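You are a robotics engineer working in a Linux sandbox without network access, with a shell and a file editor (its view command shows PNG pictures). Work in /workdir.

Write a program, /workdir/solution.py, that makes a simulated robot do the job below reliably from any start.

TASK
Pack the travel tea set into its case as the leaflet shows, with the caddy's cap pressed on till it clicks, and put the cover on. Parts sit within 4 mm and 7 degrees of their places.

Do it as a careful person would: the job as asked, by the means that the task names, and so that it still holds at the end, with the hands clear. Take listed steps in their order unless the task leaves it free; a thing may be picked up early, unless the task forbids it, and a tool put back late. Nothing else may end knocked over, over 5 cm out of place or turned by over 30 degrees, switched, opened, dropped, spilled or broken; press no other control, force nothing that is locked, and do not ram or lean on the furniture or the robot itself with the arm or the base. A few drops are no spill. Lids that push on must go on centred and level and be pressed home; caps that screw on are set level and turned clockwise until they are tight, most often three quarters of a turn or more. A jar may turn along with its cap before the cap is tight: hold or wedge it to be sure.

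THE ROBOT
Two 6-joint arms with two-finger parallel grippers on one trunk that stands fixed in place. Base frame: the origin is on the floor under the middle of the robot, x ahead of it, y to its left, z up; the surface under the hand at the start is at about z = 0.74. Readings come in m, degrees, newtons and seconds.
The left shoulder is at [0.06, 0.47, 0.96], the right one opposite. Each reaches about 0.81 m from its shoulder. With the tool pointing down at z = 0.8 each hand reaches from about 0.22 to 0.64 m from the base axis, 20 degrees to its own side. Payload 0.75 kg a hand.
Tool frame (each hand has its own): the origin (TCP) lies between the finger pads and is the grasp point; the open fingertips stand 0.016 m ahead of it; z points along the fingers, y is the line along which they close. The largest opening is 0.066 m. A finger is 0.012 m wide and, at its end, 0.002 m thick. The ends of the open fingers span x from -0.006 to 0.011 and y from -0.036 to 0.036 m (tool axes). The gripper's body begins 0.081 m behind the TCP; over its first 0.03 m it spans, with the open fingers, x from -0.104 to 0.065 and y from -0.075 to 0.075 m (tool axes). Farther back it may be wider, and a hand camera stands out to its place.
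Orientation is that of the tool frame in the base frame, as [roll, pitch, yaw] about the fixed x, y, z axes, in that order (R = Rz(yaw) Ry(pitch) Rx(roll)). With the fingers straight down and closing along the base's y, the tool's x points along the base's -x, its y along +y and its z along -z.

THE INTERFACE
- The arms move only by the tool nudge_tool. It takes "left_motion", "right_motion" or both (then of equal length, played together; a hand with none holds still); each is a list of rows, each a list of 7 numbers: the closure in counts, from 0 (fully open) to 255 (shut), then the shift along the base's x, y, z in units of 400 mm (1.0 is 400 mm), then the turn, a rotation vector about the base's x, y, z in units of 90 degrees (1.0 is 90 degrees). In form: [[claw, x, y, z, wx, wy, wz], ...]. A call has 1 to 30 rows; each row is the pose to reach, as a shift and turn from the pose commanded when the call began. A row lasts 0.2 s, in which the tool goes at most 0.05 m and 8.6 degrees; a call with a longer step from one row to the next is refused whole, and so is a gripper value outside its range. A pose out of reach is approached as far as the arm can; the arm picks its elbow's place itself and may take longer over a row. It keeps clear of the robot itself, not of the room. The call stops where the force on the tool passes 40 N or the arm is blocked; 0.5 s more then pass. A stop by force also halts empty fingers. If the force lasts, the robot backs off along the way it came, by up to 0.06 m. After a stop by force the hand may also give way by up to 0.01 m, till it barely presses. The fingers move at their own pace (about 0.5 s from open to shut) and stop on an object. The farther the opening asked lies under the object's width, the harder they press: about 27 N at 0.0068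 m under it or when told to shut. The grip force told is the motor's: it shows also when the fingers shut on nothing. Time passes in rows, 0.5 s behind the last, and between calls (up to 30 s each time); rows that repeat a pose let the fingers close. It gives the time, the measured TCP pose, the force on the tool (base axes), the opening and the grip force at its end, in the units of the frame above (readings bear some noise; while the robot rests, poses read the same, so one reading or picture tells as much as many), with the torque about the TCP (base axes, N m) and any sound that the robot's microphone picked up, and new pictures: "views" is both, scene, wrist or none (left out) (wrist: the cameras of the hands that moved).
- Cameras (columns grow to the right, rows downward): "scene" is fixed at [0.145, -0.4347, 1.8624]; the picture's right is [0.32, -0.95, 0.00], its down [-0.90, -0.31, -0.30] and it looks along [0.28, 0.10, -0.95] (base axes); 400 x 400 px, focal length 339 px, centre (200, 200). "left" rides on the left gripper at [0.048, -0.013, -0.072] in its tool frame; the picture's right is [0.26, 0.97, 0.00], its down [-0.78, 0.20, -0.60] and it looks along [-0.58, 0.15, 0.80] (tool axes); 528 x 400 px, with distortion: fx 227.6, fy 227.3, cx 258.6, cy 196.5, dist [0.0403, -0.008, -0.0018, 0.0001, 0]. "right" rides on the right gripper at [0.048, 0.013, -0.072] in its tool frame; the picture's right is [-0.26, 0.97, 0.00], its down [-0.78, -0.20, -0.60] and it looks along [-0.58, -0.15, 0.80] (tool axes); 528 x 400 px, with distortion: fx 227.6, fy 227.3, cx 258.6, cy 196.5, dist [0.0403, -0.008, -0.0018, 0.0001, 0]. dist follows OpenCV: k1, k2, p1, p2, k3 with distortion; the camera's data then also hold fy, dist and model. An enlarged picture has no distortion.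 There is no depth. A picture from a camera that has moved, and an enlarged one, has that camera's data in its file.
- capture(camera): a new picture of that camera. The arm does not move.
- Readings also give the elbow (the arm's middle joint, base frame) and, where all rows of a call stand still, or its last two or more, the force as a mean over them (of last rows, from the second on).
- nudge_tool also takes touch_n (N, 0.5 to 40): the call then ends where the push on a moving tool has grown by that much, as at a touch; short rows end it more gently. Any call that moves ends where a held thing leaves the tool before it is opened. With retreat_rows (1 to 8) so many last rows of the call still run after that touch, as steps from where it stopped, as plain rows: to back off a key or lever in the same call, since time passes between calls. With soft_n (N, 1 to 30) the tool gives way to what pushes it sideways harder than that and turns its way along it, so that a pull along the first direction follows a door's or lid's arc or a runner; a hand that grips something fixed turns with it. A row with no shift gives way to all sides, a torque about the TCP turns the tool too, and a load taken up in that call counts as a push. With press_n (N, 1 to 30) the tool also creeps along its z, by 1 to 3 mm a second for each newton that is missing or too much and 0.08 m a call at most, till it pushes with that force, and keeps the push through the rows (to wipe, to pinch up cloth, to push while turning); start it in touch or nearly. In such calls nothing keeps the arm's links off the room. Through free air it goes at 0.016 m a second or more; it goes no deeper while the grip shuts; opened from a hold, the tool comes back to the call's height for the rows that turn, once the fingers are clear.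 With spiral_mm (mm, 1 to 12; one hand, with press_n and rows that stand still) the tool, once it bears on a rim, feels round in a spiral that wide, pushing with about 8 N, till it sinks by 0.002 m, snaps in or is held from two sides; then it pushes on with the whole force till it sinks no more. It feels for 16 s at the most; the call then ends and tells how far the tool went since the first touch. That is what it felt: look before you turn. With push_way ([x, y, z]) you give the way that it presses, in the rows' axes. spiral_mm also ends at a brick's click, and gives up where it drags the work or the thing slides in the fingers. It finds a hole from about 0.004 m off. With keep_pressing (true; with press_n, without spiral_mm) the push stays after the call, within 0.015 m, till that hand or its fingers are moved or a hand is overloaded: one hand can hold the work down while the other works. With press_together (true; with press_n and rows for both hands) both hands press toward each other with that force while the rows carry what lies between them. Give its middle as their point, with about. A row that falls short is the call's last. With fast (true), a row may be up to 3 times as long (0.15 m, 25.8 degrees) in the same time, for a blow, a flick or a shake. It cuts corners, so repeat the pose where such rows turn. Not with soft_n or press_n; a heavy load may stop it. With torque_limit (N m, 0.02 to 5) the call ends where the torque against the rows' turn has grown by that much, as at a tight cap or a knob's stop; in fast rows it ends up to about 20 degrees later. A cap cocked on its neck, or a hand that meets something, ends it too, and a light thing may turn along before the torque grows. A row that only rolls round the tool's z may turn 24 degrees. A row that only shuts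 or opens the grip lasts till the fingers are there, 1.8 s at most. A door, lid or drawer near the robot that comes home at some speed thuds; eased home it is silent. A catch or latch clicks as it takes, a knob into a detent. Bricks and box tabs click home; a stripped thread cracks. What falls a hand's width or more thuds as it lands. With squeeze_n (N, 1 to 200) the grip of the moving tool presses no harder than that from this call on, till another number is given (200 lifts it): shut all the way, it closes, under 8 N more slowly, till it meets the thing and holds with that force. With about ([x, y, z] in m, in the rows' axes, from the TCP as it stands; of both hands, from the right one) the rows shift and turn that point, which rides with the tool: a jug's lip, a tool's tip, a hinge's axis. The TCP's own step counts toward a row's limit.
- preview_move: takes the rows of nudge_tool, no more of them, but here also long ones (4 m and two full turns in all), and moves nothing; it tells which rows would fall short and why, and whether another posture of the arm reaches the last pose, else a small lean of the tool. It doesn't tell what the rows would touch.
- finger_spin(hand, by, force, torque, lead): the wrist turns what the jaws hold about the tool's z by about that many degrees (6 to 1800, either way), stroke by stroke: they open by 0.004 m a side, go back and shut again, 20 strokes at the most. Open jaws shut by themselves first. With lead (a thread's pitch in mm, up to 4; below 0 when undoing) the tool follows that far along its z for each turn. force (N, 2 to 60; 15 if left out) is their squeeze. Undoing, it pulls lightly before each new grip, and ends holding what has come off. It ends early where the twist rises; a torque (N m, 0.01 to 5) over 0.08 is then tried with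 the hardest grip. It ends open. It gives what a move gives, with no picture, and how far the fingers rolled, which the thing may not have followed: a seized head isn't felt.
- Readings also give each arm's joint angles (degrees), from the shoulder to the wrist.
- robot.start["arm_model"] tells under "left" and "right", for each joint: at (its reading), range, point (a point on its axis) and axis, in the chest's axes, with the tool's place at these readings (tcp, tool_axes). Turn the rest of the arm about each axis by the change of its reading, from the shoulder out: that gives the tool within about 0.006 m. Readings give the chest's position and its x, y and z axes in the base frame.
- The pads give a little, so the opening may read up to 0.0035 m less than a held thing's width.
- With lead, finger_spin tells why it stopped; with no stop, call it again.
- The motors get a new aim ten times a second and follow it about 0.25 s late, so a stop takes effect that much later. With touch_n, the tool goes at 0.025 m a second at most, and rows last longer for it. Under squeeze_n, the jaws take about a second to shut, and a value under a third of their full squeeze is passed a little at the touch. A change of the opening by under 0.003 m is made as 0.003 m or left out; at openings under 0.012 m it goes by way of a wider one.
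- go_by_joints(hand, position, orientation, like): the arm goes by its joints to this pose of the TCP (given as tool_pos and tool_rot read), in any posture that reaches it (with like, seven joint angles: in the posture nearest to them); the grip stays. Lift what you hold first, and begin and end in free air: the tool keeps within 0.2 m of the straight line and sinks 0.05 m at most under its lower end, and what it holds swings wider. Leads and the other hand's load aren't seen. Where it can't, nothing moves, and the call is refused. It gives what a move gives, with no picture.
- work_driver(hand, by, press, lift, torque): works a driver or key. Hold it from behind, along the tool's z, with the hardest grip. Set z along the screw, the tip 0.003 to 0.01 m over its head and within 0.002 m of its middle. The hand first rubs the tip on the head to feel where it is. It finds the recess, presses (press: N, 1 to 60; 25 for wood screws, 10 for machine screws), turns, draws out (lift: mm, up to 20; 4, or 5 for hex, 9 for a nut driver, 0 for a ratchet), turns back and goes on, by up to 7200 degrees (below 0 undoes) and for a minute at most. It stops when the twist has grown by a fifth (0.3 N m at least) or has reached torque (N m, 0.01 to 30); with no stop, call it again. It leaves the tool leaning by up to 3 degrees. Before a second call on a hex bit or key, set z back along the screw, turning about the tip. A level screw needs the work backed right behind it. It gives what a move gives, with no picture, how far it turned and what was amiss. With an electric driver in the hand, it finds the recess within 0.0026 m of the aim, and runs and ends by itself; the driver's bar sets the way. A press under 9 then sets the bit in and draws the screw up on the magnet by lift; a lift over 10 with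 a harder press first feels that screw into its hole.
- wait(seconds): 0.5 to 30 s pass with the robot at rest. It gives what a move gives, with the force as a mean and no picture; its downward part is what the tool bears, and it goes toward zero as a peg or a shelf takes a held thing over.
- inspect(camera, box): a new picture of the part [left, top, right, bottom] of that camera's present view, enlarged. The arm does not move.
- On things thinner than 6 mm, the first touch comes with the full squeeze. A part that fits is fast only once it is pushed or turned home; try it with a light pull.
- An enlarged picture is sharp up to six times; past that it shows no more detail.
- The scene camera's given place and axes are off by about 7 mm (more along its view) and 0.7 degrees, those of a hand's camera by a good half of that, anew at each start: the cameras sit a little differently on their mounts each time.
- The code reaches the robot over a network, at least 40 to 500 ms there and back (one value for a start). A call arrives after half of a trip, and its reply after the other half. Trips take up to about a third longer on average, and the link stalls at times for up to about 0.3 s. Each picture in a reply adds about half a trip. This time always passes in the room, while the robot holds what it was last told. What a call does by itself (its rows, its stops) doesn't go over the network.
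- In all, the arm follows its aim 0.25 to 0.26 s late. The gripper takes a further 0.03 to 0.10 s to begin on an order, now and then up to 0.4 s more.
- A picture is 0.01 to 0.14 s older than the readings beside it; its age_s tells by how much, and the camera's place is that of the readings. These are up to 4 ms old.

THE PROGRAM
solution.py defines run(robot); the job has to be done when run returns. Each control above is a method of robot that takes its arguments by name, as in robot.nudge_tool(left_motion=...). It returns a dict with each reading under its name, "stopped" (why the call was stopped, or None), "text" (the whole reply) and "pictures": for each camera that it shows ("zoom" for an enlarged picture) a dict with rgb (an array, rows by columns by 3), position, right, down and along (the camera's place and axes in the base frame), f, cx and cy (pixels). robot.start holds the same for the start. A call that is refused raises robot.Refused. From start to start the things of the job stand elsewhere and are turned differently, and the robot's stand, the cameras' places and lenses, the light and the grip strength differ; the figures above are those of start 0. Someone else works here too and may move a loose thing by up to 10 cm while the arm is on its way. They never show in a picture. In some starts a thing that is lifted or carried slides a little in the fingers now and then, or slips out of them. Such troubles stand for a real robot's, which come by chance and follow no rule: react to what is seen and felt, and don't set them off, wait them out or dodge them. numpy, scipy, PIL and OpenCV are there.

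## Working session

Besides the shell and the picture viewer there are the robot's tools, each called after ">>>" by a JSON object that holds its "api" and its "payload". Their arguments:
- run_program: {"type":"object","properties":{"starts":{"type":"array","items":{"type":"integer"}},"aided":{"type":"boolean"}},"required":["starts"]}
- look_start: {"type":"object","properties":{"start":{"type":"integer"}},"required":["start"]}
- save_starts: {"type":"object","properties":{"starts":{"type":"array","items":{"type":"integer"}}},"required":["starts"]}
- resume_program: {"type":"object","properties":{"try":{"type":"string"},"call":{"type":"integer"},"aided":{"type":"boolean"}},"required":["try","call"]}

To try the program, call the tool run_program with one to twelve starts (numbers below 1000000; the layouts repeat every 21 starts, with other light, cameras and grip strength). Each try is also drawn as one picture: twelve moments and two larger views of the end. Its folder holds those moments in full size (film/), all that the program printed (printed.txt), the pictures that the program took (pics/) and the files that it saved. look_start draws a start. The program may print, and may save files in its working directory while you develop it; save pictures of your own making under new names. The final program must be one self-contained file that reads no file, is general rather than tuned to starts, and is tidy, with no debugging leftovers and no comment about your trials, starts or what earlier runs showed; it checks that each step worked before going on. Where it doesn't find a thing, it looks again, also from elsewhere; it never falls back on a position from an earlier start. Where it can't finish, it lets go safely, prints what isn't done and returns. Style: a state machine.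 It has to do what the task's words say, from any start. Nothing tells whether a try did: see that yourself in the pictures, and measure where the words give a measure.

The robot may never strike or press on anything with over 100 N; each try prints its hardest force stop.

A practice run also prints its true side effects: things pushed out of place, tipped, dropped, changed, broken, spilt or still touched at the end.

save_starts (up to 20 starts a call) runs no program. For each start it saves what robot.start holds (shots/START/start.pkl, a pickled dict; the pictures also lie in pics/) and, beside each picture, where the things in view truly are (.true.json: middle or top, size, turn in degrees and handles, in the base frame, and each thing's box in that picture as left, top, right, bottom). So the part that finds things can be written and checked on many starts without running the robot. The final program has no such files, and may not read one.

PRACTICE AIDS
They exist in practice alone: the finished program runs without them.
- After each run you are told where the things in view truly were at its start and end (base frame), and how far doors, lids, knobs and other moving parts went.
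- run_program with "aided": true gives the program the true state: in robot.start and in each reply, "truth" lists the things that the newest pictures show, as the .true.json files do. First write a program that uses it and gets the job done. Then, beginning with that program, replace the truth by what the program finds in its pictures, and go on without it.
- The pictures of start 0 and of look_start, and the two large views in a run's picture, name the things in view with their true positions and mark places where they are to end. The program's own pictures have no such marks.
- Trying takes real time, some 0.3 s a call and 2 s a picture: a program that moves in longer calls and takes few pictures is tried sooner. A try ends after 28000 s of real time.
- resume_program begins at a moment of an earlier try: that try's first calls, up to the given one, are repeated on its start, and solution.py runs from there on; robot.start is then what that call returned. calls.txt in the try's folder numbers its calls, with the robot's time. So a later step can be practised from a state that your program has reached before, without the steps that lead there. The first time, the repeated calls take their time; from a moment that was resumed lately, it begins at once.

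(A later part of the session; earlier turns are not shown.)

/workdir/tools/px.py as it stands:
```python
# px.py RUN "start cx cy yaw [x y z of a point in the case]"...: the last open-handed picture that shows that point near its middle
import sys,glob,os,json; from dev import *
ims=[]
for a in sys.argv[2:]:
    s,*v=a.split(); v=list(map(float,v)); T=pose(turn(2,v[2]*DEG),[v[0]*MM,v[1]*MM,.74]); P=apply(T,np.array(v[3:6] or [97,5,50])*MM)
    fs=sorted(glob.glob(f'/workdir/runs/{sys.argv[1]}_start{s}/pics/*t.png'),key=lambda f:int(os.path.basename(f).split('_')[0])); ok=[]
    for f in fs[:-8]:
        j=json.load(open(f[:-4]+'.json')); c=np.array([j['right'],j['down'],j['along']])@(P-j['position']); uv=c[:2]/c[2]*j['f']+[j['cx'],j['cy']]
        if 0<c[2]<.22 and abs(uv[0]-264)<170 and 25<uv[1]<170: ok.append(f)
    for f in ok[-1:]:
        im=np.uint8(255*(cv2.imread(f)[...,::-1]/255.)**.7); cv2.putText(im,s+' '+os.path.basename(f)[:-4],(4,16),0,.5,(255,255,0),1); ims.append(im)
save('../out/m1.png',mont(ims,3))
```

```bash
cd /workdir && cat src/h_job.py
```

```text
# ---------------------------------------------------------------- the job

# Hand poses for a look at the whole worktop: x, y, z, azimuth and tilt of the fingers.
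VIEWPOINTS = {
    "left": [(0.33, 0.25, 1.03, 0, -10), (0.44, 0.26, 1.00, -20, -20), (0.52, 0.30, 0.97, -10, 5),
             (0.44, 0.24, 0.99, 55, -5), (0.40, 0.13, 0.99, -5, -15), (0.32, 0.05, 1.02, -10, -10),
             (0.50, 0.12, 0.96, -38, 12), (0.35, 0.09, 1.00, -52, -10), (0.44, 0.22, 0.98, -115, -5)],
    "right": [(0.46, -0.58, 1.03, -20, -15), (0.34, -0.54, 1.07, 0, -10), (0.43, -0.28, 1.01, -50, -5),
              (0.33, -0.22, 1.03, 0, -10), (0.42, -0.23, 1.00, 30, -20), (0.34, -0.09, 1.00, 52, -10),
              (0.48, -0.12, 0.96, 40, 12), (0.43, -0.25, 0.98, 115, -5)]}
# The leaflet's steps. Within one of them the order is free.
STEPS = [["scoop"], CUPS, TALL, ["cap"], ["infuser"], ["lid"], ["cover"]]
MOST_LEGS, MOST_SEARCHES, MOST_SURVEYS, MOST_PRESSES, MOST_STOPS = 14, 6, 3, 2, 15


class Job:
    """The state machine: each state is a method that returns the next state, or None at the end.

    After the survey, each leg goes select, (preview), approach, grasp, carry, line_up, insert or
    set_down, release, check and back to select, which accepts a thing once it is seen in its seat.
    search, make_room, withdraw, retry, press and recover put right what a check finds amiss.
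    """

    def __init__(self, robot):
        self.arms, self.refused = [Arm(robot, hand) for hand in HANDS], robot.Refused
        self.scene, self.tries, self.done = Scene(self.arms), collections.Counter(), []
        self.arm, self.name, self.leg = self.arms[0], None, None
        # While a thing is held: the tool's pose in its frame as last seen, and as when it last lay firm.
        self.grip = self.grasped = None
        self.unclicked = False

    def run(self):
        state = self.survey
        while state:
            state = self.step(state)
        left = [name for name in SEATS if name not in self.done] + ["the cap's click"] * self.unclicked
        print("Not done: " + ", ".join(left) if left else "The set is packed and covered.")

    def step(self, state):
        """Run a state. A stop leads to recover, and too many of them to the end."""
        try:
            return state()
        except (Blocked, self.refused, np.linalg.LinAlgError) as stop:
            print(f"Held up: {stop}")
            self.tries["blocked"] += 1
            if self.tries["blocked"] < MOST_STOPS:
                return self.recover
            return self.finish if self.tries["blocked"] < MOST_STOPS + 3 else None

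    # -------- the thing in hand

    @property
    def body(self):
        return self.scene.bodies[self.name]

    @property
    def parent(self):
        """What the thing is about to be set on, unless that is a free spot."""
        return SEATS[self.name][0] if self.leg.goal is None else None

    @property
    def depth(self):
        """How far the thing has to go in."""
        return SEATS[self.name][2] * MM if self.parent else 0.0

    def holding(self):
        return self.arm.width > 6 * MM

    def slid(self):
        """Whether the grip is no longer the one that the leg was planned for."""
        change = log6(inv(self.leg.grip) @ self.grip)
        return norm(change[:3]) > 7 * MM or norm(change[3:]) > 6 * DEG

    def rest(self):
        """The pose in which the thing is to be left."""
        planned = self.leg.leave @ inv(self.leg.grip)
        if not self.parent:
            return planned
        seat = self.scene.seat(self.name)
        if self.body.shape.round:
            return pose(levelled(planned)[:3, :3], seat[:3, 3])
        return max(equivalents(self.name, seat, self.arm), key=lambda T: T[:3, 0] @ planned[:3, 0])

    def aim(self, height):
        """The tool pose that holds the thing at a height over its place."""
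        return shifted(self.rest(), height * UP) @ self.grip

    def gap(self):
        """How far the highest point of the thing's foot is from being down."""
        return foot(self.body.shape, inv(self.rest()) @ self.arm.tool @ inv(self.grip))

    # -------- moving and looking

    def cloud(self):
        """Points on the working hand and on what it holds."""
        cloud = hand_cloud(self.arm.width)
        return cloud if self.grip is None else np.r_[cloud, load_cloud(self.body.shape, self.grip)]

    def lift(self):
        """Take the working hand up till it clears all that stands on the table."""
        T = raised(self.arm.tool, self.cloud())
        if T[2, 3] > self.arm.tool[2, 3] + 3 * MM:
            self.arm.follow(self.arm.solve(self.arm.drawn_in(between(self.arm.tool, T, 9)))[0])

    def travel(self, T):
        """Take the working hand over everything to a tool pose, or to above it."""
        self.lift()
        cloud, bodies = self.cloud(), self.scene.others(None if self.grip is None else self.name)
        self.arm.follow(route(self.arm, self.arm.drawn_in(raised(T, cloud), 11 * MM), cloud, bodies))

    def park(self, arm):
        """Take a hand up and out to its own side."""
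        self.arm, side = arm, arm.side
        T = pose(pointing(side * 45 * DEG), arm.given_base[:3, 3] + [0.21, side * 0.21, 0.08])
        if norm((arm.tool - T)[:3, 3]) > 0.06:
            self.travel(T)

    def use(self, arm, opening):
        """Get the other arm out of an arm's way, and open this one's fingers."""
        self.park(self.arms[1 - self.arms.index(arm)])
        self.arm = arm
        if abs(arm.width - opening) > 2 * MM:
            self.lift()
            arm.grip(opening)

    def tour(self, count):
        """Take both hands to their viewpoints in turn, a little differently each time."""
        aside = (count + 1) % 3 - 1
        for arm in self.arms:
            self.use(arm, OPEN)
            for x, y, z, azimuth, tilt in VIEWPOINTS[arm.hand]:
                self.travel(pose(pointing((azimuth + 12 * aside) * DEG, tilt * DEG), (x, y + 0.03 * aside, z)))
                yield arm

    def look(self, focus=None):
        """Update the scene and the grip from a new shot. Returns the shot and the fits made in it."""
        shot, scene = self.arm.look(), self.scene
        shot.mask_fingers()
        if self.grip is None:
            return shot, scene.observe(shot, None, focus)
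        floor = scene.flat(self.name, shot.tool @ inv(self.grip))[2, 3]
        fit, slid = in_hand(shot, self.name, self.grasped, scene.others(self.name) if self.name in PARTS else (), floor)
        fits = {self.name: fit} if fit.support > 0.6 else {}
        self.grip = inv(fit.T) @ shot.tool if fits else self.grip
        if slid:
            print(f"The {self.name} has slid in the fingers.")
            self.grasped = self.grip
        scene.put(self.name, shot.tool @ inv(self.grip))
        fits.update(scene.observe(shot, self.name, focus))
        shot.mask(self.body.shape, shot.tool @ inv(self.grip))
        return shot, fits

    def confirm(self, name):
        """Look at a thing; if it does not show where it should, look for it round about. Returns
        whether it is still within a few millimetres and degrees of where it was taken to be."""
        before = self.scene.bodies[name].T
        shot, fits = self.look(name)
        if name not in fits:
            self.scene.find([shot], [name], around(before[:3, 3], 0.13))
        change = self.scene.bodies[name].T - before
        turned = change[:3, 2] if SHAPES[name].round else change[:3, :3] * 0.7
        return name not in self.scene.lost and norm(change[:3, 3]) < 0.012 and norm(turned) < 8 * DEG

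    def push(self, T):
        """Press down at a tool pose, harder and harder till the cap snaps home, and ease off."""
        for depth in np.arange(3, 31, 3) * MM:
            if "snap" in self.arm.heard or self.arm.push > 26:
                break
            self.arm.follow(self.arm.solve(shifted(T, -depth * UP)[None])[0], learn=0)
        self.arm.straight(self.arm.tool, learn=0)

    # -------- states

    def survey(self):
        """Find everything from all viewpoints."""
        self.scene, misses = Scene(self.arms), self.tries["survey"]
        self.scene.survey([arm.look() for arm in self.tour(misses)], misses)
        self.tries["survey"] += 1
        if "case" in self.scene.bodies:
            return self.select
        return self.survey if self.tries["survey"] < MOST_SURVEYS else self.finish

    def select(self):
        """Choose the next thing in the leaflet's order, and how to take it."""
        scene, tries = self.scene, self.tries
        step = next(filter(None, ([name for name in step if name not in self.done] for step in STEPS)), [])
        for name in ("case", *SEATS) if step else ():
            if name in scene.lost and tries["search", name] < (MOST_SEARCHES if name in ("case", *step) else 2):
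                self.name = name
                return self.search
        ready = [name for name in step if name not in scene.lost and tries[name] < MOST_LEGS]
        if not ready or "case" in scene.lost:
            return self.finish
        for name in ready:
            if scene.seated(name, tries[name]):
                self.name = name
                return self.accept
        self.leg = plan(scene, self.arms, self.name) if self.name in ready else None
        self.leg = self.leg or min(filter(None, (plan(scene, self.arms, name) for name in ready)),
                                   key=lambda leg: leg.cost, default=None)
        self.name = self.leg.name if self.leg else ready[0]
        tries[self.name] += 1
        if not self.leg:
            return self.make_room
        bare = norm((self.body.T - scene.seat(self.name))[:2, 3]) > 1.2 * self.body.shape.size
        return self.preview if bare and (self.parent in PARTS or self.name == "cover") else self.approach

    def make_room(self):
        """No grip will do: look at the thing afresh, and the next time move a neighbour away."""
        scene, places = self.scene, np.array([self.body.middle, self.scene.seat(self.name)[:3, 3]])
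        self.tries["room"] += 1
        if self.tries["room"] % 2:
            scene.lost.add(self.name)
            return self.select
        apart = {body.name: norm(places - body.middle, axis=1).min()
                 for body in scene.others(self.name, *scene.packed) if body.name in PARTS}
        near = sorted((name for name in apart if apart[name] < 0.15), key=apart.get)
        self.leg = next(filter(None, (plan(scene, self.arms, name, aside=True) for name in near)), None)
        self.name = self.leg.name if self.leg else self.name
        return self.approach if self.leg else self.select

    def search(self):
        """Look for a lost thing round where it was, and every other time from all viewpoints."""
        scene, name, shots = self.scene, self.name, []
        self.tries["search", name] += 1
        if name in scene.bodies and self.tries["search", name] % 2:
            point = self.body.middle * [1, 1, 0] + (TABLE + (0.15 if name == "cover" else 0.02)) * UP
            options = {arm: outlooks(arm, point, scene.others()) for arm in self.arms}
            self.use(min(options, key=lambda arm: options[arm][1]), OPEN)
            for T in options[self.arm][0]:
                self.travel(T)
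                shots.append(self.look()[0])
            area = around(point, 0.16)
        else:
            tours = self.tries["search", name] // 2
            shots = [self.look()[0] for _ in self.tour(tours)]
            area = search_area(name, max(tours - 1, 0))
        scene.find(shots, scene.lost.intersection(PARTS) if name in PARTS else [name], area)
        if name not in scene.lost:
            self.tries["search", name] += self.tries["search", name] % 2
        return self.select

    def preview(self):
        """Look at a seat that the thing will hide, from where the hand will be."""
        self.use(self.leg.arm, OPEN)
        self.travel(shifted(self.leg.leave, (self.depth + 0.02) * UP))
        if not self.confirm("case"):
            return self.select
        if self.parent != "case":
            self.look(self.parent)
        return self.approach

    def approach(self):
        """Bring the open fingers round the thing, looking at it on the way."""
        leg, arm, (_, depth, _, opening) = self.leg, self.leg.arm, HOLDS[self.name]
        hold = inv(leg.origin) @ leg.take

        def take():
            if not self.body.shape.round:
                return self.body.T @ hold
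            swing = Rotation.from_rotvec(np.cross(leg.origin[:3, 2], self.body.T[:3, 2])).as_matrix()
            return pose(swing @ leg.origin[:3, :3], self.body.T[:3, 3]) @ hold

        self.use(arm, opening)
        self.travel(backed(take(), BACK_OFF))
        for by in (BACK_OFF, 0.03):
            arm.straight(arm.drawn_in(backed(take(), by)))
            if not self.confirm(self.name):
                return self.select
        leg.take, leg.origin = take(), self.body.T
        arm.settle(backed(leg.take, depth + 0.01), 1.2 * MM)
        return self.grasp if arm.settle(leg.take, 1.8 * MM, learn=4.5 * MM) < 4.5 * MM else self.withdraw

    def grasp(self):
        """Shut the fingers, and check by their opening that they hold the thing."""
        grip = pinched(self.name, self.leg.grip @ inv(self.leg.take) @ self.arm.tool)
        self.arm.grip(0.0)
        if not self.holding() or not -12 * MM < self.arm.width - HOLDS[self.name][2] < 3.5 * MM:
            self.arm.grip(HOLDS[self.name][3])
            return self.withdraw
        self.grip = self.grasped = grip
        return self.carry

    def withdraw(self):
        """Back off from a grasp that did not come about."""
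        self.arm.shunned.append(self.leg.take)
        self.arm.straight(self.arm.drawn_in(backed(self.arm.tool, BACK_OFF)), learn=0)
        self.confirm(self.name)
        return self.select

    def carry(self):
        """Lift the thing, see how it lies in the fingers, and take it over its place."""
        self.lift()
        self.look()
        if self.slid():
            self.leg = diverted(self.scene, self.leg, self.grip, aside=False)
        self.travel(self.aim(0.0))
        return self.line_up if self.holding() else self.recover

    def line_up(self):
        """Bring the thing down to just over its place by eye."""
        arm, scene, before = self.arm, self.scene, self.scene.bodies["case"].T
        for height in (22 * MM, 7 * MM, None) if self.parent else (12 * MM, None):
            shot, fits = self.look("case" if self.parent else None)
            if self.parent and "case" in scene.strays:
                scene.find([shot], ["case"], around(before[:3, 3], 0.13))
            if self.parent and ("case" in scene.lost or self.name not in fits):
                return self.retry
            if self.slid() or norm((scene.bodies["case"].T - before)[:3, 3]) > 0.012:
                self.leg = diverted(scene, self.leg, self.grip, aside=False)
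                return self.carry
            if height:
                arm.straight(arm.drawn_in(self.aim(self.depth + height)))
        return self.insert if self.parent else self.set_down

    def set_down(self):
        """Lower the thing onto a free spot till it stands."""
        for height in (6 * MM, -1.5 * MM):
            self.arm.straight(self.aim(height), 0.004, learn=0)
            if self.arm.tool[2, 3] > self.aim(height)[2, 3] + 4 * MM:
                break
        return self.release

    def insert(self):
        """Lower the thing into its seat. Where it meets a rim, circle on that to find the way in."""
        arm, depth = self.arm, self.depth
        arm.heard = ""
        arm.settle(self.aim(depth + 3.5 * MM), 0.9 * MM)
        for radius in (0.0, 1.7, 3.2):
            entry = self.aim(max(depth - 7 * MM, -2 * MM))
            if radius:
                arm.follow(arm.solve(pose(None, circle(radius, 0, 14)[:, :3]) @ entry)[0], learn=0)
            arm.straight(entry, 0.004, learn=0)
            if self.gap() < depth - 3 * MM:
                arm.straight(self.aim(-2 * MM), 0.004, learn=0)
                self.look()
                if -8 * MM < self.gap() < max(2.8 * MM, 0.35 * depth):
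                    if self.name == "cap":
                        self.push(self.aim(0.0))
                    elif self.name in NESTED and norm((arm.tool - self.aim(0.0))[:2, 3]) > 1.1 * MM:
                        arm.settle(self.aim(0.8 * MM), 0.9 * MM, learn=2.5 * MM)
                    return self.release
        return self.release if "snap" in arm.heard else self.retry

    def retry(self):
        """The thing has not gone in: try again, and every third time set it aside for a new grip."""
        self.tries["retry", self.name] += 1
        if self.tries["retry", self.name] % 3 == 0 or "case" in self.scene.lost:
            self.leg = diverted(self.scene, self.leg, self.grip, aside=True)
        return self.carry

    def release(self):
        """Ease off, let go and back away."""
        arm, scene, name = self.arm, self.scene, self.name
        scene.put(name, arm.tool @ inv(self.grip))
        if not self.parent:
            scene.enter(name, scene.flat(name, self.body.T) if name == "scoop" else self.body.T)
        scene.lost.add(name)
        arm.straight(arm.tool, learn=0)
        self.grip = None
        arm.grip(min(HOLDS[name][2] + LET_GO, OPEN))
        arm.straight(arm.drawn_in(backed(arm.tool, 0.05)), 0.008, learn=0)
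        return self.check

    def check(self):
        """See where the thing has come to rest."""
        self.scene.lost.discard(self.name)
        self.confirm(self.name)
        if self.name == "cap" and "snap" in self.arm.heard:
            self.scene.put(self.name, self.scene.seat(self.name))
        return self.select

    def accept(self):
        """A thing sits where it belongs. The cap also has to have snapped home."""
        if self.name == "cap":
            self.unclicked = not any("snap" in arm.heard for arm in self.arms)
            if self.unclicked and self.tries["press"] < MOST_PRESSES:
                return self.press
        self.scene.pack(self.name)
        self.done.append(self.name)
        return self.select

    def press(self):
        """Push the cap home with the shut fingertips."""
        arm, R = self.leg.arm, self.leg.leave[:3, :3]
        corner = np.array([PAD_X - 5.1 * np.clip(R[2, 0] / 0.1, -1, 1), 0.0, TIP]) * MM
        touch = pose(R, apply(self.body.T, self.body.shape.height * UP) - R @ corner)
        self.tries["press"] += 1
        self.use(arm, 0.0)
        self.travel(shifted(touch, 0.02 * UP))
        arm.settle(shifted(touch, 5 * MM * UP), 1.2 * MM)
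        self.push(touch)
        arm.straight(arm.drawn_in(shifted(touch, 0.04 * UP)), learn=0)
        arm.grip(OPEN)
        return self.check

    def recover(self):
        """After a stop: rise, and go on with what is in the hand, or look for what has left it."""
        if self.leg:
            self.leg.arm.shunned.append(self.leg.take if self.grip is None else self.leg.leave)
        if self.grip is not None:
            self.arm.grip(0.0)
            if not self.holding():
                print(f"The {self.name} has slipped out of the fingers.")
                self.scene.put(self.name, self.arm.tool @ inv(self.grip))
                self.scene.lost.add(self.name)
                self.grip = None
        self.lift()
        if self.grip is not None:
            return self.retry
        return self.select if "case" in self.scene.bodies else self.survey

    def finish(self):
        """Put back whatever is still held, and take both hands clear."""
        if self.grip is not None:
            self.travel(self.leg.take)
            self.arm.straight(self.leg.take, 0.006, learn=0)
            self.grip = None
            self.arm.grip(OPEN)
        for arm in sorted(self.arms, key=lambda arm: arm is not self.arm):
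            self.park(arm)


def run(robot):
    """Do the job, and print how it has ended."""
    Job(robot).run()
```

```bash
cd /workdir && cat src/g_plan.py; diff -r src src_032
```

```text
# ---------------------------------------------------------------- planning grips and ways

# Height of the grip on the thing, how far the fingertips reach past it, width there, opening to go in.
HOLDS = {name: np.array(values) * MM for name, values in {
    "scoop": (12.5, 4.5, 22, 42), "pot": (33, 9, 59.5, 66), "pitcher": (45, 11, 52.5, 66), "caddy": (41, 10, 45, 62),
    "cap": (10, 6, 46, 62), "infuser": (33.5, 4.5, 54, 66), "lid": (21, 4.5, 14, 34), "cover": (112.5, 10, 16, 44),
    **{name: (29, 7, 46.3, 63) for name in CUPS}}.items()}
TRANSIT = TABLE + 0.086  # the height that clears all the parts, packed or not
BACK_OFF = 0.075  # how far from a thing the hand begins to go straight in
LET_GO = 0.012  # how far the fingers open to let go
RELAY = 3.0  # the cost of setting a thing down on the way


@functools.cache
def grips(name, fallen):
    """Tool poses, in a thing's frame, that hold it across its y axis, and what each costs.
    Tall things are best held low down. The dear grips hold a thing high up and by the very
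    fingertips, which reaches farther, or lean to a side.
    The scoop is held off its middle, so that the camera sees both its ends."""
    shape, (height, depth) = SHAPES[name], HOLDS[name][:2]
    tilts = (0, 9, 18, 26, 33, 40, 46, 52, -9, -18, -26, -33, -40)
    table = [(tilt, side, height, depth, abs(side) / 8)
             for side in (range(-48, 49, 8) if name == "scoop" else [0]) for tilt in tilts]
    if name in TALL:
        table += [(tilt, 0, max(height - 9 * MM, depth + 21 * MM), depth, -0.8) for tilt in tilts[:6]]
    if shape.round:
        top = max(height, min(shape.height - 8 * MM, height + 5 * MM))
        table += [(tilt, side, top, reach * MM, 18 - 2.5 * reach + abs(side) / 2) for tilt in (43, 46, 49, 52, 55)
                  for side in (0, -8, 8, -13, 13) for reach in (6.5, 4.5, 2.5) if not side or tilt > 50 and reach > 4]
    if fallen:
        table += [(way * tilt, 0, height if tilt < 100 else 0.4 * shape.height, min(depth, 7 * MM), 0.0)
                  for tilt in (75, 90, 110, 128, 142) for way in (-1, 1)]
    tilt, side, height, depth, cost = np.array(table).T
    R = turn(0, side * DEG) @ turn(1, np.pi - tilt * DEG)
    place = height[:, None] * UP - PAD_X * MM * R[..., 0] - (TIP * MM - depth)[:, None] * R[..., 2]
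    return pose(R, place - [0.016 * (name == "scoop"), 0, 0]), cost


def equivalents(name, T, arm):
    """The poses in which a thing looks the same as at T."""
    if not SHAPES[name].round:
        return T @ pose(yaws(180))
    x, y, _ = T[2, :3] if lean(T) > 30 * DEG else (T - arm.base)[:3, 3] * [1, 1, 0] @ T[:3, :3]
    return T @ pose(turn(2, np.arctan2(y, x)) @ yaws(6))


def skin(x, y, z, step):
    """Points on the faces of a box."""
    axes = [np.linspace(*span, int(np.ceil((span[1] - span[0]) / step)) + 1) for span in (x, y, z)]
    return [p for p in itertools.product(*axes) if any(v in span for v, span in zip(p, (x, y, z)))]


# The robot's own stand, and points on the hand behind the fingers.
STAND = Body("stand", Shape([box((-300, 180), (-620, 620), (0, 828))]), np.eye(4))
HAND = np.array(skin((-22, 22), (-76, 76), (-104, -79), 19) + skin((22, 66), (-28, 28), (-110, -72), 19)
                + skin((-114, -22), (-28, 28), (-136, -88), 20) + skin((-35, 35), (-30, 30), (-230, -100), 35)) * MM


def hand_cloud(width):
    """Points on the hand at an opening, each with the room that it needs."""
    z = np.array([TIP, 12, 7, 0, -8, -18, -32, -47, -60])
    half, outer = np.interp(-z, [-TIP, 47], [5.1, 27]), np.interp(-z, [-TIP, 21, 47], [2.5, 17.5, 26])
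    points = [np.c_[PAD_X + s * half, side * (width / MM / 2 + y), z] * MM
              for side in (-1, 1) for s in (-1, 0, 1) for y in ((TIP - z) * 0.09, outer)]
    flanges = [(PAD_X + s * x, side * (width / MM / 2 + y), z)
               for side in (-1, 1) for s in (-1, 1) for y in (28, 37) for x, z in FLANGE]
    body = np.r_[HAND, np.array(flanges) * MM]
    return np.r_[np.c_[np.concatenate(points), np.tile(1 + (TIP - z) / 20, len(points)) * MM],
                 np.c_[body, np.full(len(body), 5 * MM)]]


def load_cloud(shape, grip):
    """Points on a held thing, each with the room that it needs."""
    points = shape.points[::max(1, len(shape.points) // 60)]
    if not shape.round:
        points = np.r_[points, rectangle(*shape.corners[-1, :2] / MM, 0, 20)[:, :3]]
    return np.c_[apply(inv(grip), points), np.full(len(points), 0.12 * shape.radius)]


def clearance(poses, cloud, bodies, floor=TABLE, most=0.02):
    """For each tool pose, the least room that a cloud has to spare, up to a limit."""
    P = apply(np.float32(poses), np.float32(cloud[:, :3]))
    room = np.minimum(P[..., 2] - floor, most + cloud[:, 3])
    for body in (STAND, *bodies):
        corners = apply(body.T, body.shape.corners)
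        low, high = corners.min(0) - most - 6 * MM, corners.max(0) + most + 6 * MM
        near = np.nonzero((P[..., 2] < high[2]) & (P[..., 1] < high[1]) & (P[..., 1] > low[1])
                          & (P[..., 0] < high[0]) & (P[..., 0] > low[0]))
        room[near] = np.minimum(room[near], body.gap(P[near]))
    return (room - cloud[:, 3]).min(-1)


def backed(T, by):
    """Tool poses drawn back along the fingers."""
    return shifted(T, -by * T[..., :3, 2])


def raised(T, cloud):
    """Tool poses lifted, where need be, till a cloud clears everything that stands on the table."""
    bottom = (apply(T, cloud[:, :3])[..., 2] - cloud[:, 3]).min(-1)
    return shifted(T, np.maximum(TRANSIT - bottom, 0)[..., None] * UP)


def strain(arm, T):
    """How awkward tool poses are for an arm (infinite where it cannot take them).
    Poses like one that has failed count as awkward too."""
    q, possible = arm.solve(T)
    _, shoulder, elbow, roll, pitch, spin = np.moveaxis(q / DEG, -1, 0)
    cost = ((np.maximum(shoulder - 68, 0) / 3) ** 2 + (np.maximum(42 - elbow, 0) / 12) ** 2
            + (np.maximum(np.abs(pitch - 58) - 32, 0) / 8) ** 2 + (roll / 65) ** 4 + (spin / 125) ** 4)
    for failed in arm.shunned:
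        cost += 2 * np.exp(-np.square((T - failed) / [0.5, 0.5, 0.5, 0.04]).sum((-2, -1)))
    return np.where(possible, cost, np.inf)


def stances(arm, name, T, bodies, opening, holds, prices=0.0):
    """For each of some grips, the best tool pose on a thing that is at a pose, and its cost."""
    poses = equivalents(name, T, arm)
    tools = poses[:, None] @ holds
    lift = max(TRANSIT - lowest(SHAPES[name], poses[0]), 0.02) * UP
    away = arm.drawn_in(np.stack([shifted(tools, lift), backed(tools, BACK_OFF)]))
    cost = (strain(arm, tools) + 0.3 * strain(arm, away).sum(0) + 0.5 * prices
            + ((np.pi - lean(tools)) / (32 * DEG)) ** 2 + (tools[..., 2, 1] / 0.25) ** 2)
    cloud, tried = hand_cloud(opening), np.zeros(cost.shape, bool)
    front = cloud[:, 2] > -0.03
    for _ in range(len(poses)):
        best = cost.argmin(0), np.arange(cost.shape[1])
        fresh = tuple(index[~tried[best] & np.isfinite(cost[best])] for index in best)
        if not len(fresh[0]):
            break
        T = tools[fresh]
        way = [backed(T, by) for by in (0.025, 0.05, BACK_OFF)] + [shifted(T, share * lift) for share in (0.4, 1)]
        way = np.r_[T[None], arm.drawn_in(np.stack(way))]
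        tips, rest = (clearance(way, cloud[part], bodies) for part in (front, ~front))
        room, spare = np.minimum(tips, rest).min(0), np.r_[tips[1:], rest].min(0)
        free = (tips.min(0) > -0.3 * MM) & (room > -2.5 * MM)
        cost[fresh] += np.where(free, 2 * (1 - spare / 0.02) ** 4 + np.exp(-room / MM), np.inf)
        tried[fresh] = True
    best = cost.argmin(0), np.arange(cost.shape[1])
    return cost[best], tools[best]


@dataclasses.dataclass
class Leg:
    """One arm's way to take a thing from its origin to a goal (None for its seat) with one grip.
    take and leave are the tool's poses at the two ends."""
    cost: float
    name: str
    arm: Arm
    grip: np.ndarray
    origin: np.ndarray
    take: np.ndarray
    goal: np.ndarray
    leave: np.ndarray


def free_spots(scene, name):
    """Poses on flat, open ground between the arms where a part could be set down, best first, each with
    what it costs more than the first. Tall things are best kept well back from the table's edge."""
    shape, bodies = SHAPES[name], scene.others("board")
    spots = lattice(((0.31, 0.6), (-0.3, 0.3)), 0.015, TABLE, yaws(360 if shape.round else 30, (0, 180)))
    foot = apply(spots, shape.patches[-1][0] * [1, 1, 0])
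    level = scene.level(foot)
    spots[:, 2, 3] = level[:, 0]
    room = np.min([body.gap(foot + 0.012 * UP).min(1) for body in bodies], axis=0)
    far = np.hypot(spots[:, 0, 3] - 0.06, np.abs(spots[:, 1, 3]) + 0.47)
    costs = np.maximum(np.c_[far - 0.55, 0.05 - room, 0.42 - spots[:, 0, 3]], 0) @ [25, 50, 40 * (name in TALL)]
    costs[(np.ptp(level, axis=1) > 0) | (room < 0.012) | (foot[..., 0].min(1) < 0.275)] = np.inf
    least = costs.min()
    while np.isfinite(costs.min()):
        spot = spots[costs.argmin()]
        yield spot, costs.min() - least
        near = norm(spots[:, :2, 3] - spot[:2, 3], axis=1) < 0.04
        costs[near & (np.abs(spots[:, :3, 0] @ spot[:3, 0]) > 0.95)] = np.inf


def plan(scene, arms, name, aside=False):
    """The next leg toward a thing's seat: straight there, or to a free spot from where it goes better.
    To set a part aside is to take it to any free spot. A scoop that lies rolled over
    is laid down there half righted, and rolls the rest of the way. A round part that has fallen
    and cannot be stood up from where it lies is first laid down the better way round."""
    bodies, origin, (_, _, width, opening) = scene.others(name), scene.bodies[name].T, HOLDS[name]
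    shape, rolled = SHAPES[name], name == "scoop" and 25 * DEG < lean(origin) < 70 * DEG
    rest = toppled(shape, turn(0, np.arcsin(origin[2, 1]) / 2))[0] if rolled else np.eye(4)
    fallen = bool(shape.round and lean(origin) > 50 * DEG)
    holds, prices = grips(name, fallen)

    def table(T, opening=opening):
        return {arm: stances(arm, name, T, bodies, opening, holds, prices) for arm in arms}

    def best(sources, targets, goal, onward=0.0):
        arm = min(arms, key=lambda arm: (sources[arm][0] + targets[arm][0]).min())
        costs = sources[arm][0] + targets[arm][0]
        k = costs.argmin()
        return Leg(costs[k] + onward, name, arm, holds[k], origin, sources[arm][1][k], goal, targets[arm][1][k])

    sources = table(origin)
    targets = None if aside else table(scene.seat(name), min(width + LET_GO, OPEN))
    legs = [] if aside else [best(sources, targets, None)]
    for count, (spot, cost) in enumerate(itertools.islice(free_spots(scene, name), 30) if name in PARTS else ()):
        least = min((leg.cost for leg in legs), default=np.inf)
        if least < RELAY + cost + 0.5 or (count > 5 and least < 15):
            break
        there = table(spot)
        onward = RELAY + 0.3 * cost + (0 if aside else best(there, targets, None).cost)
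        legs.append(best(sources, table(spot @ rest) if rolled else there, spot @ rest, onward))
        if fallen and count < 4 and min(least, legs[-1].cost) > 10:
            for goal in spot @ pose(yaws(45)) @ toppled(shape, turn(0, min(lean(origin), 90 * DEG)))[0]:
                lying = table(goal)
                legs.append(best(sources, lying, goal, onward + RELAY + min(best(lying, there, spot).cost, 25)))
    return min((leg for leg in legs if np.isfinite(leg.cost)), key=lambda leg: leg.cost, default=None)


def diverted(scene, leg, grip, aside):
    """A leg with a new end that suits the present grip: the seat, else a free spot, else its origin."""
    name = leg.name
    spots = free_spots(scene, name) if name in PARTS and "case" not in scene.lost else ()
    goals = [] if aside else [leg.goal]
    for goal in itertools.chain(goals, (spot for spot, _ in itertools.islice(spots, 30)), [leg.origin]):
        cost, tool = stances(leg.arm, name, scene.seat(name) if goal is None else goal, scene.others(name),
                             min(HOLDS[name][2] + LET_GO, OPEN), grip[None])
        if cost[0] < 15:
            return dataclasses.replace(leg, grip=grip, goal=goal, leave=tool[0])
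    leave = shifted(leg.take, (lowest(SHAPES[name], leg.origin) - lowest(SHAPES[name], leg.take @ inv(grip))) * UP)
    return dataclasses.replace(leg, grip=grip, goal=leave @ inv(grip), leave=leave)


def outlooks(arm, point, bodies):
    """Tool poses from which an arm's camera sees a point from up to three sides, and their cost."""
    radial, tilts = np.arctan2(*(point - arm.base[:3, 3])[1::-1]), np.arange(-10, 51, 10) * DEG
    R = pointing(radial + np.array([[-55], [0], [55]]) * DEG, tilts)
    T = raised(pose(R, point - R @ [-0.06, 0.0, 0.165]), hand_cloud(OPEN))
    costs = strain(arm, T) + (tilts / (40 * DEG)) ** 2
    costs[clearance(T, hand_cloud(OPEN), bodies) < 0.015] = np.inf
    return [row[cost.argmin()] for row, cost in zip(T, costs) if cost.min() < 20], np.minimum(costs.min(1), 20).sum()


def route(arm, goal, cloud, bodies):
    """Joint angles for a way to a tool pose: direct where that is clear, else higher and nearer the shoulder."""
    start, best = arm.tool, (-np.inf, None)
    for rise, pull in ((0, 0), (0.03, 0), (0.03, 0.04), (0.07, 0.06), (0.1, 0.12), (0.12, 0.18)):
        vias = [shifted(T, rise * UP - pull * unit((T - arm.base)[:3, 3] * [1, 1, 0])) for T in (start, goal) if rise]
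        q, possible = arm.solve(np.array([start] + vias + [goal]))
        if not possible[1:].all():
            continue
        marks = np.r_[0, np.cumsum(np.abs(np.diff(q, axis=0) / [1, 1, 1.5, 2, 2, 2]).max(1) + 1e-6)]
        count = int(marks[-1] / (3.5 * DEG)) + 3
        at = marks[-1] * (0.5 - 0.5 * np.cos(np.pi * np.arange(count + 1) / count))
        path = np.stack([np.interp(at, marks, angles) for angles in q.T], 1)
        tools, _, points = chain(arm.base, path)
        room = clearance(tools, cloud, bodies, TRANSIT - 0.025, 0.03)
        forearm = points[:, 2:3] + np.linspace(0, 1, 7)[:, None] * (points[:, 3:4] - points[:, 2:3])
        room = np.min([room] + [body.gap(forearm).min(1) - 0.035 for body in bodies if body.name == "leaflet"], axis=0)
        places = tools[:, :3, 3]
        needed = np.minimum(*(room[k] - 2 * MM + 0.2 * norm(places - places[k], axis=1) for k in (0, -1)))
        best = max(best, ((room - np.minimum(needed, 0.015)).min(), path[1:]), key=lambda entry: entry[0])
        if best[0] >= 0:
            break
    if best[0] < -0.012:
        raise Blocked("no free way")
    return best[1]


diff -r src/b_shapes.py src_032/b_shapes.py
212,213c212
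<          band(31, 0, 1, 0.6, *GROUND)],
<         fine=[circle(21.25, 16, 56), circle(22.7, 14.35, 56), circle(22.7, -0.3, 44)], sole="steel lit"),
---
>          band(31, 0, 1, 0.6, *GROUND)], fine=[circle(21.25, 16, 56), circle(22.7, 14.35, 56)]),
diff -r src/f_find.py src_032/f_find.py
68,72d67
< def overturned(shape, T, by=0.0):
<     """The pose in which a thing is in the same place, or a little along its axis, but the other way up."""
<     return T @ pose(turn(0, np.pi), (shape.height + by) * UP)
< 
< 
76,89c71
<     return [overturned(shape, T, by * MM) for by in (0, -10, 10) if lying]
< 
< 
< def other_way_up(shot, T):
<     """Whether a shot shows the cap to be the other way up than at a pose. Its outline does not tell,
<     but in its mouth the far wall is much darker than the rim and the floor."""
<     from_below = apply(inv(T), shot.camera[:3, 3])[2] < 0
<     T = T if from_below else overturned(SHAPES["cap"], T)
<     eye = unit(apply(inv(T), shot.camera[:3, 3]))
<     arc = turn(2, np.arctan2(-eye[1], -eye[0]) + np.linspace(-50, 50, 15) * DEG)
<     points = apply(T, np.stack([arc @ [r, 0, z] for r, z in ((20.4, 7), (21.4, 0), (3, 0))]) * MM)
<     wall, rim, floor = read(shot.colour, shot.pixels(apply(inv(shot.camera), points)))[..., 0]
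<     plain = eye[2] < -0.45 and shot.shows(points).mean() > 0.85
<     return plain and from_below != (np.median((rim + floor) / 2 - wall) > 0.33)
---
>     return [T @ pose(turn(0, np.pi), (shape.height + by * MM) * UP) for by in (0, -10, 10) if lying]
191c173
<         """Put a body flat on the ground, either way up, if it nearly is so, and else as it is."""
---
>         """Put a body flat on the ground if it nearly is so, and else as it is."""
193,195c175
<         if name == "cap" and lean(T) > 90 * DEG:
<             flat = overturned(SHAPES[name], self.flat(name, overturned(SHAPES[name], T)))
<         if lean(inv(flat) @ T) < 6 * DEG and abs(flat[2, 3] - T[2, 3]) < 3.5 * MM:
---
>         if lean(T) < 6 * DEG and abs(flat[2, 3] - T[2, 3]) < 3.5 * MM:
344,345d323
<         if body.name == "cap":
<             starts = [(T, sigma) for T, sigma in starts if lean(inv(body.T) @ T) < 130 * DEG]
381,382d358
<         elif focus == "cap" and focus in fits and other_way_up(shot, fits[focus].T):
<             self.enter(focus, overturned(SHAPES[focus], self.bodies[focus].T))
```

```bash
cd /workdir/tools && cp ../sol_032.py ../solution.py && python px.py 034 "338 480 -354 -86 0 -71 28" "338 480 -354 -86 102 -24 30" "339 567 -213 -89 102 -24 30" "343 475 -103 171 92 47 70" && echo ok
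```

```text
ok
```

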